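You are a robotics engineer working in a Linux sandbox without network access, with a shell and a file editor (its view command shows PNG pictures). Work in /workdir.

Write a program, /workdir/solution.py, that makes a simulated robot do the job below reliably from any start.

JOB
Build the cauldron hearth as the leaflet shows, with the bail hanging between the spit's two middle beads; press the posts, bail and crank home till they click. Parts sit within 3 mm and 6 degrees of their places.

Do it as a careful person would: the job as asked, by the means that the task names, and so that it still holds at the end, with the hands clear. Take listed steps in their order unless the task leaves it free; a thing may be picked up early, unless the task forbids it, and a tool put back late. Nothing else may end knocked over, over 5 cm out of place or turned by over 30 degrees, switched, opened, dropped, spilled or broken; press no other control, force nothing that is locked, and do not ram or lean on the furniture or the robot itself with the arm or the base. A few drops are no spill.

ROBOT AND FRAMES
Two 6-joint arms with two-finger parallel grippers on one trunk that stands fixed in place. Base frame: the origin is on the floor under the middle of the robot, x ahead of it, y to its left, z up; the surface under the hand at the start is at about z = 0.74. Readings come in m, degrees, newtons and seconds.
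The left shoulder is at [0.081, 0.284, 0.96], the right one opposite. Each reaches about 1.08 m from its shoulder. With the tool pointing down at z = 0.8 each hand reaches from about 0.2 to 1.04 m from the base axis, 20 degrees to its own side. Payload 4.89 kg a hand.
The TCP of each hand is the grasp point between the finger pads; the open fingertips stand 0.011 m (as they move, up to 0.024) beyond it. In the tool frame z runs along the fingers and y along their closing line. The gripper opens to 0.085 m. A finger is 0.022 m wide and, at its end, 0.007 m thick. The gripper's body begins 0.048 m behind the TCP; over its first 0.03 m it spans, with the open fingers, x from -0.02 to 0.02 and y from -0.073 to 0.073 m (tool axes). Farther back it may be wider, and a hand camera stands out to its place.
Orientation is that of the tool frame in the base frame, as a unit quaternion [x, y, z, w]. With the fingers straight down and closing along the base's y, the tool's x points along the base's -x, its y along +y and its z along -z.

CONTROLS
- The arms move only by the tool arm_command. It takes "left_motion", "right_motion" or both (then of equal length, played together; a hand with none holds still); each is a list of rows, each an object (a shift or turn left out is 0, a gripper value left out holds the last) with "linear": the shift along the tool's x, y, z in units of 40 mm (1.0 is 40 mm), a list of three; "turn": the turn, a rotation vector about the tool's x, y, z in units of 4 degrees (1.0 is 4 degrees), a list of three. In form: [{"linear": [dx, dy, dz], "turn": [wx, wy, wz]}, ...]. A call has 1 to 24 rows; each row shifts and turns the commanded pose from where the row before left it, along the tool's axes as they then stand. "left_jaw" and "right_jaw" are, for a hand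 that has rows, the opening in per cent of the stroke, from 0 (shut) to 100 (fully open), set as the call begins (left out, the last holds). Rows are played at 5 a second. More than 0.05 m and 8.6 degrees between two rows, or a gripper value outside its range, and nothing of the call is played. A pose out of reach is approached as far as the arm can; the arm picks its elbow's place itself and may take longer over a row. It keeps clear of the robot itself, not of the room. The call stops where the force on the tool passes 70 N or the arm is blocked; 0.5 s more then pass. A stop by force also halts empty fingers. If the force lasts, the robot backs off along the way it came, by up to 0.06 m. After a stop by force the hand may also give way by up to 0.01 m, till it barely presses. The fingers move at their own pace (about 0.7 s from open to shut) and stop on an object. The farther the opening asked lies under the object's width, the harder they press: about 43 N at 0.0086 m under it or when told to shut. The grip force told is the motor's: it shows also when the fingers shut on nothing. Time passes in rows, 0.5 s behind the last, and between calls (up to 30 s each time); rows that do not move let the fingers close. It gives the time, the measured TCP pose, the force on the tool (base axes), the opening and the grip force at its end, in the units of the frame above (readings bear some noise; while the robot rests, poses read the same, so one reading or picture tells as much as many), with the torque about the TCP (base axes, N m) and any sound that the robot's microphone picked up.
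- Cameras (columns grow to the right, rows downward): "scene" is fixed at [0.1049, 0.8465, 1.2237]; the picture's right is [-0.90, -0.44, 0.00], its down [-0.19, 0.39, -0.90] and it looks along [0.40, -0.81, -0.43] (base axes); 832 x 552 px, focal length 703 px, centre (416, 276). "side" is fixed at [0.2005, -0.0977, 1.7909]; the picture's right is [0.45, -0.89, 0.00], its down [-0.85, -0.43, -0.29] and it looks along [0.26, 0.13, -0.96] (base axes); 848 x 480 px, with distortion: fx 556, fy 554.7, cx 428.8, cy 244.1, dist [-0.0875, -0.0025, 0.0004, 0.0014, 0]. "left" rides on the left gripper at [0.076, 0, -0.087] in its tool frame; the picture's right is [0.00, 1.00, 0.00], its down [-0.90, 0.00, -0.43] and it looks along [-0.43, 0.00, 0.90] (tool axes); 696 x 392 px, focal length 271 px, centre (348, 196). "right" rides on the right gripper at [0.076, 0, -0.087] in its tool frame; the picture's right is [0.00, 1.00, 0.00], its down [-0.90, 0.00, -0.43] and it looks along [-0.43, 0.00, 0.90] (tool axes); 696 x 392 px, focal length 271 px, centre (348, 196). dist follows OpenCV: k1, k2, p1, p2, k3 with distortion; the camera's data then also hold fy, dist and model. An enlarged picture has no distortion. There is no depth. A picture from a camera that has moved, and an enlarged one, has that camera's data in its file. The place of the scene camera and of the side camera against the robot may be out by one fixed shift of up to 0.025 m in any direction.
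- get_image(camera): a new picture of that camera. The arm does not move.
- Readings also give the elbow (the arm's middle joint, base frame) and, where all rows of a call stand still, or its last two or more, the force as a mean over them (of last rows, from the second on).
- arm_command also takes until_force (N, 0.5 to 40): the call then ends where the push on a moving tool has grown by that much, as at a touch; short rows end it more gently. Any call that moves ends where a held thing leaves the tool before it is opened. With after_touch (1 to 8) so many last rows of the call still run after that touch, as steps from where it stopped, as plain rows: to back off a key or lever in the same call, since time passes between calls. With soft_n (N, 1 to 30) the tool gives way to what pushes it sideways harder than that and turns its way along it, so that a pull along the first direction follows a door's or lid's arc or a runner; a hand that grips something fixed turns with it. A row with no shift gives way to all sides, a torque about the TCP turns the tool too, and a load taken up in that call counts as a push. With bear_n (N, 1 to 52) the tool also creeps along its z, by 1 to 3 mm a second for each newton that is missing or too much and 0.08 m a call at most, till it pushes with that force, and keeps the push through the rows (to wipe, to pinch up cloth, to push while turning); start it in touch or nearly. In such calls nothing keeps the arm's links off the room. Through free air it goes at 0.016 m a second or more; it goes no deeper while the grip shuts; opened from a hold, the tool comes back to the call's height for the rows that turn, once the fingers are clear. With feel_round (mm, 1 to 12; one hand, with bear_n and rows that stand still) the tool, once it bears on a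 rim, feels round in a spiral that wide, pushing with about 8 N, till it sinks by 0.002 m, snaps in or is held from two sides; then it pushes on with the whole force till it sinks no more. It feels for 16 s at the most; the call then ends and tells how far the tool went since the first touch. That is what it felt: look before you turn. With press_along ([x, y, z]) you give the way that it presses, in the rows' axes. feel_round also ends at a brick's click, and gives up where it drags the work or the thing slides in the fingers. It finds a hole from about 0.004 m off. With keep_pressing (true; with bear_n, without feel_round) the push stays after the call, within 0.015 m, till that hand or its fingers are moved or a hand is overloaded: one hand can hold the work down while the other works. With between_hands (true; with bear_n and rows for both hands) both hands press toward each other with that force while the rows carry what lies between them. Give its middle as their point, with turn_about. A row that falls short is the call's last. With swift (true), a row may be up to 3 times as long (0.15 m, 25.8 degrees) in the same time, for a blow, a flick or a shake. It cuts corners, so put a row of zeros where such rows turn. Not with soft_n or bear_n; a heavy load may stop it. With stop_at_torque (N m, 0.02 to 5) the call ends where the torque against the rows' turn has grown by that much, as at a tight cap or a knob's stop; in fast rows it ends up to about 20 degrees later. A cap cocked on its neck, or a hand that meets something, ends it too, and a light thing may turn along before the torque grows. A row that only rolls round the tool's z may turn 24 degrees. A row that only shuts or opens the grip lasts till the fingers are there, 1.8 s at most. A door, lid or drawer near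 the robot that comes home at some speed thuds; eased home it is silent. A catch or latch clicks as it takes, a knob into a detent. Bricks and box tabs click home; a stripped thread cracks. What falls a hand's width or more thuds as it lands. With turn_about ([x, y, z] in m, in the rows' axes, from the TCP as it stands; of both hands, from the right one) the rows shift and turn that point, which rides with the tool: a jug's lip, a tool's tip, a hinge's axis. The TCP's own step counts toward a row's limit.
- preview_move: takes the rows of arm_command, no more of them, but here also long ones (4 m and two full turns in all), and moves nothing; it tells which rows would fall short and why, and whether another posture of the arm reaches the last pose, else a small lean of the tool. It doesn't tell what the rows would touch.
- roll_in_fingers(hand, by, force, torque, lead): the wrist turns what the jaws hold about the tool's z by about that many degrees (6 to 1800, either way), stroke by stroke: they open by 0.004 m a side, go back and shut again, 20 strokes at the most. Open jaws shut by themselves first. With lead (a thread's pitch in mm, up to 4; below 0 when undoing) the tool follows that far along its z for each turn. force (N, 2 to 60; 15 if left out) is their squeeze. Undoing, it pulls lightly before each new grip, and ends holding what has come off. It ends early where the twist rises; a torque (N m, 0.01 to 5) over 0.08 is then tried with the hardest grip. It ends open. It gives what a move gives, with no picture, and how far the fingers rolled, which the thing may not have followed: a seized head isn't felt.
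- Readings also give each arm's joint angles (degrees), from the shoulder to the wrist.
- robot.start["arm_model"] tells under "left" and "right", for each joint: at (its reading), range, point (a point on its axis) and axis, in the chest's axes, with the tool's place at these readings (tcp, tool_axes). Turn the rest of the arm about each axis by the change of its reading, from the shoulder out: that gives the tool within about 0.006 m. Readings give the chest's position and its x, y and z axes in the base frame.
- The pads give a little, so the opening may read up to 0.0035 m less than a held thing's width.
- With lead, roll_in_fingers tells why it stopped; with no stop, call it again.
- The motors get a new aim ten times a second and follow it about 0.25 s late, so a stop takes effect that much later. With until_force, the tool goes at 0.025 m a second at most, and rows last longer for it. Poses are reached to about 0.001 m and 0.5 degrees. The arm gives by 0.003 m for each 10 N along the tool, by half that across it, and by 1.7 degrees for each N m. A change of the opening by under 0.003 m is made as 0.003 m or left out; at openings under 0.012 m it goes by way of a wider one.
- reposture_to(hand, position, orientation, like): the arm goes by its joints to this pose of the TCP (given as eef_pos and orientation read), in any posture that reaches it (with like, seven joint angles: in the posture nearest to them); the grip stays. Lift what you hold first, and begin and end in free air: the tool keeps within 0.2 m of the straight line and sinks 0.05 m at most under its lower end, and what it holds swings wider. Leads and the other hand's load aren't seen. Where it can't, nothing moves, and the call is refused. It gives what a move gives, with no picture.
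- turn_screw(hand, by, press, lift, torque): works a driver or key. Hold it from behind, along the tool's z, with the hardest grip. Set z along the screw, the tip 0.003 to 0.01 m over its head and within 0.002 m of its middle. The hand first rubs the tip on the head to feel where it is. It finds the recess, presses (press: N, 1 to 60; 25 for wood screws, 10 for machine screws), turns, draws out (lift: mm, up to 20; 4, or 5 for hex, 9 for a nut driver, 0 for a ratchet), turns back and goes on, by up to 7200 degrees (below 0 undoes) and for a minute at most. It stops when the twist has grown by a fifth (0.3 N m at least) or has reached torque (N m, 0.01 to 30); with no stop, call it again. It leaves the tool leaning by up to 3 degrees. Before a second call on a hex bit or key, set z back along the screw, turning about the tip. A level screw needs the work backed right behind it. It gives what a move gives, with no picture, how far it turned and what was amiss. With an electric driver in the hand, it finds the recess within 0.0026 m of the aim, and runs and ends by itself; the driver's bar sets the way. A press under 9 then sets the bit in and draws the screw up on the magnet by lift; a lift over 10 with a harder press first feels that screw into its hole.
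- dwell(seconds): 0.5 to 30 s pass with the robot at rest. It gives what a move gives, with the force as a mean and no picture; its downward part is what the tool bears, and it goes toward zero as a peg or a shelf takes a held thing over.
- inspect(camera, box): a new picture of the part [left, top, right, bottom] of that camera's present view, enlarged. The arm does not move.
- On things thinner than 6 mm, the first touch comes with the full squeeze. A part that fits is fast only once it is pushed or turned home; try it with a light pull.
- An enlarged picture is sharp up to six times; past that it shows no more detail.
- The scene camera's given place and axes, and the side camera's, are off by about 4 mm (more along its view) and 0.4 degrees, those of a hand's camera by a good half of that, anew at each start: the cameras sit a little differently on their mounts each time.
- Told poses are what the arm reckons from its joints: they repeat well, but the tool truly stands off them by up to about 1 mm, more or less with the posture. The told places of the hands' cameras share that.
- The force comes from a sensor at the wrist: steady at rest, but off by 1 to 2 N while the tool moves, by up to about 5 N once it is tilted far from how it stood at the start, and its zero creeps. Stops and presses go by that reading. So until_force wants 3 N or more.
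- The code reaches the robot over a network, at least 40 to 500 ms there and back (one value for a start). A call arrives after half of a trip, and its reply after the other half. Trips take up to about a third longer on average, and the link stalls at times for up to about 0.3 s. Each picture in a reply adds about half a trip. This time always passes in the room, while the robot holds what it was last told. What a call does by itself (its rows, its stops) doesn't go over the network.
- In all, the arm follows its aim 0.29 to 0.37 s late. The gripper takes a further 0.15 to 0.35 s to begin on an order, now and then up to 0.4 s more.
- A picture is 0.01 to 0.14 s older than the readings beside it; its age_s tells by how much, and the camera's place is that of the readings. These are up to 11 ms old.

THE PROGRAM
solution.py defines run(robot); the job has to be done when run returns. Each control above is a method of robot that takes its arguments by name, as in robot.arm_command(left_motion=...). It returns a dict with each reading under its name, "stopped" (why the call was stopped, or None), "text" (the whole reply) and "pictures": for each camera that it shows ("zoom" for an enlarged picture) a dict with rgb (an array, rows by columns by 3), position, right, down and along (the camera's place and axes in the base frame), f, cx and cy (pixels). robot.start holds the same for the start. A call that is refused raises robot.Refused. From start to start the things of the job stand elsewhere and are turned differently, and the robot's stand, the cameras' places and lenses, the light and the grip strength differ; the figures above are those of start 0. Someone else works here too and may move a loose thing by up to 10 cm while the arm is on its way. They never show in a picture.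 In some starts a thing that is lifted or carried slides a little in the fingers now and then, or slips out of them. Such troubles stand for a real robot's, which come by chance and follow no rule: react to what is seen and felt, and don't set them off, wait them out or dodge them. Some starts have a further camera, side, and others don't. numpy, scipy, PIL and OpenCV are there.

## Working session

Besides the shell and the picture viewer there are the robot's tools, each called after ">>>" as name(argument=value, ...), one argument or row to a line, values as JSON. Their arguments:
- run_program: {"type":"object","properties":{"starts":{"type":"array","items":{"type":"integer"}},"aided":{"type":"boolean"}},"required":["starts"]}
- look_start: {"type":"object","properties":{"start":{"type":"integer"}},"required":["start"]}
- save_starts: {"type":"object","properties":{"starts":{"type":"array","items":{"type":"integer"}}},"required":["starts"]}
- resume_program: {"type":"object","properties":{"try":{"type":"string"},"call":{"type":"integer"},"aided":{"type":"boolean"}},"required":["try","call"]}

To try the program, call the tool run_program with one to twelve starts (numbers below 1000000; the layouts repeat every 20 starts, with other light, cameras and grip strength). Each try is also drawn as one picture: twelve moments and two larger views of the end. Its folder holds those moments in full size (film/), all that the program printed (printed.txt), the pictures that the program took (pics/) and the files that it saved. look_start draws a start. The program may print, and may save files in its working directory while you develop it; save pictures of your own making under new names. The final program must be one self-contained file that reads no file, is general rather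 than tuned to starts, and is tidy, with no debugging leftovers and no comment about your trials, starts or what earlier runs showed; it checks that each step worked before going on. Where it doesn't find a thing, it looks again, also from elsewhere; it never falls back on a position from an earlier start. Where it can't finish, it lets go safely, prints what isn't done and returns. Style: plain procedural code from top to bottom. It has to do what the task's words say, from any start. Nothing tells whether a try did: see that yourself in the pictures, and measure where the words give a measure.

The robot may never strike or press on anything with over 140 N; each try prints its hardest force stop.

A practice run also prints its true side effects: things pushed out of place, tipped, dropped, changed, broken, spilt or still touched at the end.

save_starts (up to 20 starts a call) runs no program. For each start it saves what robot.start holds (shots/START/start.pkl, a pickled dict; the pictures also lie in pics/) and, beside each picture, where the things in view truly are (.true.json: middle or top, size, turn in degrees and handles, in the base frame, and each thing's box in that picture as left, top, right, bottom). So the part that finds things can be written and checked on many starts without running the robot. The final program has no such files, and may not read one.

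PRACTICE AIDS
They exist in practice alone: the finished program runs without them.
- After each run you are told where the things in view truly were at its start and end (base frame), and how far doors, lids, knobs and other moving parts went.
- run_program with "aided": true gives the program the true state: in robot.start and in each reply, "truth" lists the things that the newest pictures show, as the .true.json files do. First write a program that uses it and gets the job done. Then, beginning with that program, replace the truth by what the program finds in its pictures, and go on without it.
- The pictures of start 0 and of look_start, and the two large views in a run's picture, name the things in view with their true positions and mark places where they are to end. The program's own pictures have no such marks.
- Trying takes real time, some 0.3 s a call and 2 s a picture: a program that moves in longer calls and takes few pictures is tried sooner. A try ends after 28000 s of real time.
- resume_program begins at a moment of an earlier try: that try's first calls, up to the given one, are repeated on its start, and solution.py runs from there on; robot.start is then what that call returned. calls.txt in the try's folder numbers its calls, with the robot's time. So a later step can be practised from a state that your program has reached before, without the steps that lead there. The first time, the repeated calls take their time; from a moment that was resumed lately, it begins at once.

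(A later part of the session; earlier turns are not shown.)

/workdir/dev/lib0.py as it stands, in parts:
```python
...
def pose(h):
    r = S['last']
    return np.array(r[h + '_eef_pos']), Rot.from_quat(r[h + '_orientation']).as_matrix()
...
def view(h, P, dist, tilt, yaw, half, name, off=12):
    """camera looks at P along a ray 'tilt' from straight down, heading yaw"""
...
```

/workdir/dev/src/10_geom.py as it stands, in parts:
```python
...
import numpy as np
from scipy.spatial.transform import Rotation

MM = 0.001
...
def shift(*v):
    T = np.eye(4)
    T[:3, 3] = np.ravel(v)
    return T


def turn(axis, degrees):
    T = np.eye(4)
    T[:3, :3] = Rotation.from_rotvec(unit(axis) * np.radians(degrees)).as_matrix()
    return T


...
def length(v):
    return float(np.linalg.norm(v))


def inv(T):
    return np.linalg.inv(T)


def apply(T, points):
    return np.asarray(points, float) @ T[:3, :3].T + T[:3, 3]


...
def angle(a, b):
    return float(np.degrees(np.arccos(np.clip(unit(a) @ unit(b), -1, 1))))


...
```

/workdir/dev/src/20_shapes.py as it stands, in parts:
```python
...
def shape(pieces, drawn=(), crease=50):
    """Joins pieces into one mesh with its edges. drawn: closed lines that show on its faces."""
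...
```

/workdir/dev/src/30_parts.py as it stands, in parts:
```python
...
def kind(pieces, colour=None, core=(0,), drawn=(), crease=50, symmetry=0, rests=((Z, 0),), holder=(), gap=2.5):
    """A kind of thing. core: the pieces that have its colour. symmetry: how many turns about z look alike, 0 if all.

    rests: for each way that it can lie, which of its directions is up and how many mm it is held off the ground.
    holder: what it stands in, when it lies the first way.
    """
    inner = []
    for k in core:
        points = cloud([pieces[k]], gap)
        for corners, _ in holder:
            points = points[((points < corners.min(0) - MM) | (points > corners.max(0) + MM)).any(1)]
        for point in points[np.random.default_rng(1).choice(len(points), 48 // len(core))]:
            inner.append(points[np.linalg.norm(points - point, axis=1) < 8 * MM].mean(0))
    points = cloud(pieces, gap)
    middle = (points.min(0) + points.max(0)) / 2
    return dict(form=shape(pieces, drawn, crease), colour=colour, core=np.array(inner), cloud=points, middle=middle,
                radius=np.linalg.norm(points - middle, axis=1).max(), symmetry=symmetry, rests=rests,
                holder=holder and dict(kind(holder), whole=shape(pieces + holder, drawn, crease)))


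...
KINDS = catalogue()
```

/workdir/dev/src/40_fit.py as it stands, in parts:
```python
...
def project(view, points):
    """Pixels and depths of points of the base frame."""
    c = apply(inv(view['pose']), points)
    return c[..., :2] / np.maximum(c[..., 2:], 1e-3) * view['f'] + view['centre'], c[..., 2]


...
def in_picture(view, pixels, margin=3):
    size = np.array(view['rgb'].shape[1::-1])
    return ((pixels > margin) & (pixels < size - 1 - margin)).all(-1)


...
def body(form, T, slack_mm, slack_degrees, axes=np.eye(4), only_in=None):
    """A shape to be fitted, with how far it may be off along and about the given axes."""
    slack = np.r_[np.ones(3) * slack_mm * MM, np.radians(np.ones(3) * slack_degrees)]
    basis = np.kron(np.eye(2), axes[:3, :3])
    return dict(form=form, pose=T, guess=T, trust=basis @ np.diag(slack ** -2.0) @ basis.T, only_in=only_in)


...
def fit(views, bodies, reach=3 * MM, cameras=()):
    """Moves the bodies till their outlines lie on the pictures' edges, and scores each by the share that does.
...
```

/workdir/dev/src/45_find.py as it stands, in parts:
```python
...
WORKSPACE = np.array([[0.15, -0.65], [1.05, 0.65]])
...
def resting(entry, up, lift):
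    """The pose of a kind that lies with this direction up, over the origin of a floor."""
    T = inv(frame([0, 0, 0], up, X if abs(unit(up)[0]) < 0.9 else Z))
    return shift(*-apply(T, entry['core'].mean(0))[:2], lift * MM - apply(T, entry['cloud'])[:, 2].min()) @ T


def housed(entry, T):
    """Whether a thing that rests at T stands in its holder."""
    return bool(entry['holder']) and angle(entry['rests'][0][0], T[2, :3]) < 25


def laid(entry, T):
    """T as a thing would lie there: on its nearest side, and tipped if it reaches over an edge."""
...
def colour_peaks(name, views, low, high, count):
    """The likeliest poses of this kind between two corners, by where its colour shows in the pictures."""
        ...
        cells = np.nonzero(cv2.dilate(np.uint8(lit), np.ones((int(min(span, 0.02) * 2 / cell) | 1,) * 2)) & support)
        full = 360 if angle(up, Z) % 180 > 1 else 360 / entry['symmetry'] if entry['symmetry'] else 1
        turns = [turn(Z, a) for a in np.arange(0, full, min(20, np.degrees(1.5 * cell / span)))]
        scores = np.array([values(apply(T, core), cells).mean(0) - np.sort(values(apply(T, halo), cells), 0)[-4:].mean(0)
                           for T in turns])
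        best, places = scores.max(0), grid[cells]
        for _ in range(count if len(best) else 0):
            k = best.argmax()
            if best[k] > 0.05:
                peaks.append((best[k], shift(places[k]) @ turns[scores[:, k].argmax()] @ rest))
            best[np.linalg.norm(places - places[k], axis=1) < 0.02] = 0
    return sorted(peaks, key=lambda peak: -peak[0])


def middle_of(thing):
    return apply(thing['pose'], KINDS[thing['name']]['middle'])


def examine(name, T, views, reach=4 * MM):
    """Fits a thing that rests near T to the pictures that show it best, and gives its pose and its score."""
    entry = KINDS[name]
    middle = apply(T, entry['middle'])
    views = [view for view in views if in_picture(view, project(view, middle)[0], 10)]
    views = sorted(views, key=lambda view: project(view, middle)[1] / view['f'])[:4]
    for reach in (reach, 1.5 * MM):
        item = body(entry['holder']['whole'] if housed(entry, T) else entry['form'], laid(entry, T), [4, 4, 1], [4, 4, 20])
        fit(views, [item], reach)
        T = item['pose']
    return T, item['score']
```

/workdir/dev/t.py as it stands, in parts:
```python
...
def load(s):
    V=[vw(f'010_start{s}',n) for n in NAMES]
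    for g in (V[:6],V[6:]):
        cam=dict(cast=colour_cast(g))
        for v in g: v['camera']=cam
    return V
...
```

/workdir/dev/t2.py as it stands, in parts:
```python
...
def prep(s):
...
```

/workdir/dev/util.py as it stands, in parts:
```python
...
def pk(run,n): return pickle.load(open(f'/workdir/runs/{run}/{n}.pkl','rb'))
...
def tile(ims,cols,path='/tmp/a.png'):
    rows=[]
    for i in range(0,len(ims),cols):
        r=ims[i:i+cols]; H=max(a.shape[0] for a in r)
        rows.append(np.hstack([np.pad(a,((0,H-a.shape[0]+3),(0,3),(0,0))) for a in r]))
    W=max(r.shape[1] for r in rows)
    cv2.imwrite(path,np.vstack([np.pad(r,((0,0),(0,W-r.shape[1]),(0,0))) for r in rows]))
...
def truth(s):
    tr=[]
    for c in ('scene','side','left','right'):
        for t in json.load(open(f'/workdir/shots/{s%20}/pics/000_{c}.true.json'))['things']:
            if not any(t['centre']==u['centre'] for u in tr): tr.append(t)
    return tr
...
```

```bash
cd /workdir/dev; python3 -c "
from util import *
st=pickle.load(open('/workdir/shots/0/start.pkl','rb'))
print(st.keys()); 
for h in ('left','right'):
  m=st['arm_model'][h]; print(np.array(m['range']).tolist(), np.array(m['point']).round(3).tolist())
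print(st['pictures']['scene'].keys())
"; grep -h "" ../runs/009_start0/printed.txt | head -12 | cut -c1-420; head -20 ../runs/009_start0/calls.txt | cut -c1-250
```

```text
dict_keys(['stopped', 'text', 'time_s', 'left_eef_pos', 'left_orientation', 'left_wrist_force', 'left_moment', 'left_gripper_width', 'left_gripper_force', 'left_joint angles', 'left_elbow', 'right_eef_pos', 'right_orientation', 'right_wrist_force', 'right_moment', 'right_gripper_width', 'right_gripper_force', 'right_joint angles', 'right_elbow', 'chest position', 'chest axes', 'pictures', 'arm_model'])
[[-170.0, 170.0], [-95.0, 112.0], [0.0, 0.0], [2.0, 164.0], [-66.0, 273.0], [-170.0, 170.0], [-175.0, 175.0]] [[0.06, 0.42, 0.0], [0.081, 0.284, 0.0], [0.081, 0.284, 0.0], [0.071, 0.415, 0.425], [0.447, 0.474, 0.331], [0.466, 0.348, 0.331], [0.565, 0.364, 0.231]]
[[-170.0, 170.0], [-95.0, 112.0], [0.0, 0.0], [2.0, 164.0], [-66.0, 273.0], [-170.0, 170.0], [-175.0, 175.0]] [[0.06, -0.42, 0.0], [0.012, -0.291, 0.0], [0.012, -0.291, 0.0], [0.14, -0.383, 0.416], [0.503, -0.247, 0.362], [0.459, -0.128, 0.362], [0.553, -0.093, 0.262]]
dict_keys(['position', 'right', 'down', 'along', 'f', 'cx', 'cy', 'age_s', 'rgb'])
post grip [ 0.5638 -0.1106  0.8962] F [-0.35  0.11  1.04] w 0.006 41.5 | 
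 back [ 0.5639 -0.1102  0.8968] F [0.4 0.2 0.9] w 0.006 41.8 | 
big grip [ 0.2944 -0.2258  0.7745] F [ 0.32 -0.61  0.45] w 0.0108 43.0 | 
 back [ 0.294  -0.2253  0.7753] F [ 0.2 -1.1 -0.7] w 0.0108 42.7 | 
little grip [ 0.2944 -0.3105  0.7741] F [ 0.44 -0.27  0.32] w 0.0104 41.8 | 
 back [ 0.2949 -0.3103  0.7741] F [ 0.7 -0.5  0.1] w 0.0104 42.2 | stopped in row 7 (right hand): the force on the tool changed by as much as was asked; the commanded pose now lies on the row's line, as far along as the tool got
head grip [0.5497 0.3307 0.7977] F [0.54 0.03 0.35] w 0.006 41.9 | 
 back [0.5502 0.3306 0.8016] F [0.  0.3 0.4] w 0.006 42.3 | stopped in row 7 (left hand): the force on the tool changed by as much as was asked; the commanded pose now lies on the row's line, as far along as the tool got
broom grip [0.5517 0.265  0.8343] F [0.04 0.16 0.22] w 0.0048 38.9 | 
 back [0.5522 0.2651 0.8345] F [ 0.1 -0.1  2.7] w 0.0048 39.7 | 
stone grip [0.3657 0.3265 0.7723] F [0.05 0.38 0.48] w 0.0216 43.2 | 
 back [0.3656 0.3269 0.7722] F [0.  0.1 0.4] w 0.0216 42.8 | 
1 1.5 s arm_command
2 5.0 s arm_command
3 6.5 s arm_command
4 7.6 s arm_command
5 9.1 s arm_command
6 10.2 s arm_command
7 11.5 s arm_command
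8 13.0 s arm_command
9 14.5 s arm_command
10 14.7 s inspect
11 15.9 s arm_command
12 17.6 s arm_command
13 18.5 s arm_command
14 19.4 s arm_command
15 19.5 s inspect
16 19.6 s inspect
17 22.8 s arm_command
18 23.7 s arm_command
19 23.8 s inspect
20 24.7 s arm_command
```

```bash
cd /workdir/dev; python3 - <<'E'
p='/workdir/dev/src/30_parts.py'; s=open(p).read()
s=s.replace("core=np.array(inner), cloud=points, middle=middle,","core=np.array(inner), cloud=points, middle=middle,\n                centre=points.mean(0),")
open(p,'w').write(s)
p='/workdir/dev/src/45_find.py'; s=open(p).read()
s=s.replace("entry['core'].mean(0)","entry['centre']")
s=s[:s.index("def middle_of")]
s+='''def middle_of(thing):
    return apply(thing['pose'], KINDS[thing['name']]['middle'])


def cloud_of(thing):
    return apply(thing['pose'], KINDS[thing['name']]['cloud'])


def solids_of(things):
    return [(KINDS[thing['name']]['form'], thing['pose']) for thing in things]


def examine(name, T, views, reach=4 * MM):
    """Fits a thing that rests near T to the pictures that show it best, and gives its score and its pose."""
    entry = KINDS[name]
    middle = apply(T, entry['middle'])
    views = [view for view in views if in_picture(view, project(view, middle)[0], 10)]
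    views = sorted(views, key=lambda view: project(view, middle)[1] / view['f'])[:4]
    for reach in (reach, 1.5 * MM):
        form = entry['holder']['whole'] if housed(entry, T) else entry['form']
        item = body(form, laid(entry, T), [4, 4, 1], [4, 4, 20])
        fit(views, [item], reach)
        T = item['pose']
    return item['score'] - (0 if angle(entry['rests'][0][0], T[2, :3]) < 40 or entry['symmetry'] == 1 else 0.12), T


def find(name, count, views, low, high, known):
    """The poses of up to count things of this kind between two corners, other than the known things."""
    entry = KINDS[name]
    taken = cKDTree(np.concatenate([cloud_of(thing) for thing in known if thing['name'] != 'base'] + [[-Z]]))

    def vacant(T):
        return np.median(taken.query(apply(T, entry['core']))[0]) > 4 * MM

    peaks = [(score, T) for score, T in colour_peaks(name, views, low, high, 9) if vacant(T)][:9 + 3 * count]
    trials = [(min(1, score / 0.25),) + examine(name, T, views) for score, T in peaks]
    poses = []
    for colour, edges, T in sorted(trials, key=lambda trial: -trial[0] * trial[1]):
        apart = all(length(apply(T, entry['centre']) - apply(U, entry['centre'])) > 0.018 for U in poses)
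        if colour * edges > 0.4 and apart and vacant(T) and len(poses) < count:
            poses.append(T)
    return poses


def other_ways(entry, T):
    """Poses in which a thing at the place of T might be lying."""
    for up, lift in entry['rests']:
        full = 360 if angle(up, Z) % 180 > 1 else 360 / entry['symmetry'] if entry['symmetry'] else 1
        for degrees in np.arange(0, full, 30):
            yield shift(apply(T, entry['centre'])) @ turn(Z, degrees) @ resting(entry, up, lift)
'''
open(p,'w').write(s)
p='/workdir/dev/src/10_geom.py'; s=open(p).read()
s=s.replace("from scipy.spatial.transform","from scipy.spatial import cKDTree\nfrom scipy.spatial.transform")
open(p,'w').write(s)
E
cat > t3.py <<'E'
from t2 import *
KN={'fire light':'light','hearth stone':'stone','small pumpkin':'pumpkin','toy broom':'broom','headstone':'headstone','lugged cauldron':'cauldron','potion plug':'plug','beaded spit':'spit','big spit gear':'big gear','little spit gear':'little gear','hearth base':'base'}
KIT={'light':1,'pumpkin':2,'plug':1,'cauldron':1,'spit':1,'broom':1,'post':2,'bail':1,'big gear':1,'crank':1,'headstone':1,'little gear':1,'stone':5}
if __name__=='__main__':
  for s in map(int,sys.argv[1:]):
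    V,B=prep(s); known=[]; t=time.time(); out=[]
    for name,n in KIT.items():
        P=find(name,n,V,*WORKSPACE,known)
        if len(P)<n: out.append(f'MISSING {name}')
        for T in P:
            th=dict(name=name,pose=T); known.append(th); tr=[x for x in truth(s) if KN[x['name']]==name]; sc=examine(name,T,V)[0]
            if tr:
                x=min(tr,key=lambda x:length(x['centre']-middle_of(th))); out.append(f"{name[:5]}:{sc*100:.0f},{length(x['centre']-middle_of(th))*1e3:.0f}mm,{angle(T[:3,2],Z):.0f}/{x['tilt']}")
            else: out.append(f"{name}:{sc*100:.0f},{np.round(apply(inv(B),middle_of(th))*1e3).astype(int).tolist()},{angle(T[:3,2],Z):.0f}")
    print(s,round(time.time()-t),'s',' '.join(out))
E
export OMP_NUM_THREADS=1 OPENBLAS_NUM_THREADS=1; python3 t3.py 0 1 2 3 4 > /tmp/o0 & python3 t3.py 5 6 7 8 9 > /tmp/o3; wait; cat /tmp/o0 /tmp/o3
```

```text
0 45 s light:83,1mm,22/22 pumpk:91,2mm,20/22 pumpk:88,1mm,2/0 plug:65,1mm,1/0 cauld:72,2mm,1/0 spit:80,2mm,90/90 broom:82,1mm,0/0 post:84,[80, -150, 60],0 post:74,[80, 150, 60],0 bail:67,[75, -245, 16],1 big g:55,1mm,14/14 crank:73,[-16, -363, -13],99 heads:79,1mm,0/0 MISSING little gear stone:78,2mm,8/0 stone:69,2mm,16/0 stone:69,3mm,10/0 stone:68,3mm,5/0 stone:63,494mm,21/0
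1 44 s light:67,1mm,2/0 pumpk:76,1mm,2/0 pumpk:67,1mm,1/0 plug:74,0mm,0/0 cauld:86,1mm,0/0 spit:84,2mm,90/90 broom:84,0mm,0/0 post:84,[80, 150, 60],0 post:80,[80, -150, 61],0 bail:80,[75, -245, 16],1 big g:62,0mm,1/0 crank:77,[40, -189, -11],95 heads:68,1mm,1/0 MISSING little gear stone:76,2mm,4/0 stone:79,558mm,5/0 stone:73,1mm,3/0 stone:66,1mm,11/0 stone:69,3mm,6/0
2 42 s light:57,2mm,1/0 pumpk:70,3mm,113/0 pumpk:70,5mm,134/0 plug:70,0mm,2/0 cauld:75,1mm,0/0 spit:79,1mm,90/90 broom:84,1mm,0/0 post:77,[80, -150, 61],0 post:74,[80, 150, 61],0 bail:78,[75, -245, 16],1 big g:61,1mm,11/12 crank:77,[-179, -56, -10],94 heads:79,1mm,1/0 MISSING little gear stone:90,1mm,1/0 stone:68,1mm,2/0 stone:68,2mm,8/0 stone:66,1mm,2/0 stone:58,180mm,4/0
3 43 s light:70,1mm,1/0 pumpk:79,1mm,1/0 pumpk:84,1mm,16/29 plug:72,1mm,1/0 cauld:83,1mm,0/0 spit:80,2mm,90/90 broom:84,0mm,0/0 post:78,[80, 150, 61],0 post:42,[80, -151, 61],1 bail:85,[75, -245, 16],1 big g:58,1mm,12/17 crank:82,[120, -327, -11],83 heads:81,1mm,1/0 MISSING little gear stone:89,1mm,4/0 stone:73,1mm,4/0 stone:67,2mm,20/30 stone:69,514mm,4/0 stone:68,1mm,7/0
4 42 s light:68,2mm,1/0 pumpk:95,1mm,2/0 pumpk:85,2mm,8/15 plug:68,1mm,1/0 cauld:82,1mm,0/0 spit:81,1mm,90/90 broom:87,1mm,0/0 post:83,[80, -150, 61],0 post:83,[80, 150, 61],0 bail:79,[74, -245, 16],1 big g:63,1mm,3/0 crank:88,[-179, -363, -14],95 heads:90,0mm,1/0 littl:63,3mm,9/0 stone:75,1mm,14/0 stone:73,2mm,22/30 stone:73,1mm,9/0 stone:67,1mm,7/0 stone:67,1mm,6/0
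5 44 s light:76,1mm,2/0 pumpk:79,1mm,3/0 pumpk:78,1mm,2/0 plug:64,1mm,2/0 cauld:82,1mm,0/0 spit:81,2mm,90/90 broom:86,1mm,0/0 post:81,[80, -150, 61],0 post:80,[80, 150, 61],0 bail:76,[74, -245, 16],1 big g:62,1mm,5/0 crank:90,[-169, -217, -10],96 heads:88,1mm,1/0 MISSING little gear stone:93,1mm,4/0 stone:69,3mm,9/0 stone:67,2mm,7/0 stone:66,1mm,9/0 stone:68,1mm,9/0
6 45 s light:79,0mm,4/0 pumpk:84,1mm,37/28 pumpk:78,1mm,3/0 plug:66,1mm,1/0 cauld:77,0mm,0/0 spit:83,1mm,90/90 broom:88,1mm,0/0 post:79,[80, 150, 60],0 post:73,[80, -150, 60],0 bail:80,[75, -245, 15],1 big g:60,1mm,9/13 crank:84,[-52, -461, -17],95 heads:82,1mm,0/0 MISSING little gear stone:76,2mm,8/0 stone:80,2mm,3/0 stone:63,2mm,5/0 stone:72,2mm,6/0 stone:65,527mm,2/0
7 43 s light:78,1mm,13/15 pumpk:75,1mm,1/0 pumpk:73,1mm,2/0 plug:63,2mm,1/0 cauld:86,1mm,0/0 spit:82,2mm,90/90 broom:87,0mm,0/0 post:82,[80, -150, 61],0 post:79,[80, 150, 60],0 bail:87,[75, -245, 16],0 big g:66,0mm,4/0 crank:86,[2, -343, -10],96 heads:82,1mm,1/0 MISSING little gear stone:76,2mm,6/0 stone:72,469mm,8/0 stone:71,1mm,9/0 stone:68,1mm,4/0 stone:61,1mm,6/0
8 44 s light:73,1mm,3/0 pumpk:84,1mm,1/0 pumpk:73,1mm,2/0 plug:66,1mm,2/0 cauld:79,1mm,0/0 spit:83,1mm,90/90 broom:86,1mm,0/0 post:88,[80, 150, 60],0 post:78,[80, -150, 61],0 bail:81,[74, -245, 16],1 big g:65,1mm,3/0 crank:76,[-136, -217, -11],88 heads:85,1mm,1/0 MISSING little gear stone:73,2mm,7/0 stone:70,2mm,24/28 stone:68,1mm,8/0 stone:66,1mm,9/0 stone:65,2mm,6/0
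9 43 s light:77,1mm,15/15 pumpk:81,2mm,1/0 pumpk:78,1mm,1/0 plug:68,1mm,1/0 cauld:76,1mm,1/0 spit:82,1mm,89/90 broom:85,1mm,0/0 post:87,[80, -150, 61],0 post:80,[80, 150, 60],0 bail:78,[75, -245, 16],1 big g:59,1mm,11/12 crank:88,[-152, -317, -10],86 heads:82,1mm,0/0 MISSING little gear stone:79,1mm,1/0 stone:78,1mm,17/28 stone:72,1mm,4/0 stone:73,1mm,8/0 stone:69,500mm,6/0
```

```bash
cd /workdir/dev; sed -i 's/if vacant(T)\]\[:9 + 3 \* count\]/if vacant(T)]/; s/if best\[k\] > 0.05:/if best[k] > 0.11:/' src/45_find.py
python3 -c "
from util import *
ims=[]
for r,n in (('004_start0','stone'),('004_start0','stone_top'),('008_start0','stone_0'),('009_start0','stone_0'),('008_start0','stone_own'),('009_start0','stone_scene'),('004_start0','pumpkin'),('009_start0','pumpkin_0'),('004_start0','plug_side'),('008_start0','plug_0'),('008_start0','plug_own'),('008_start0','crank_0')):
    im=pk(r,n)['rgb'][...,::-1]; im=(255*(im/255.)**0.75).astype(np.uint8); h,w=im.shape[:2]; im=im[:,(w-h)//2:(w+h)//2]; ims.append(cv2.resize(im,(340,340),interpolation=cv2.INTER_AREA))
tile(ims,4)"
```

```text
(no output)
```

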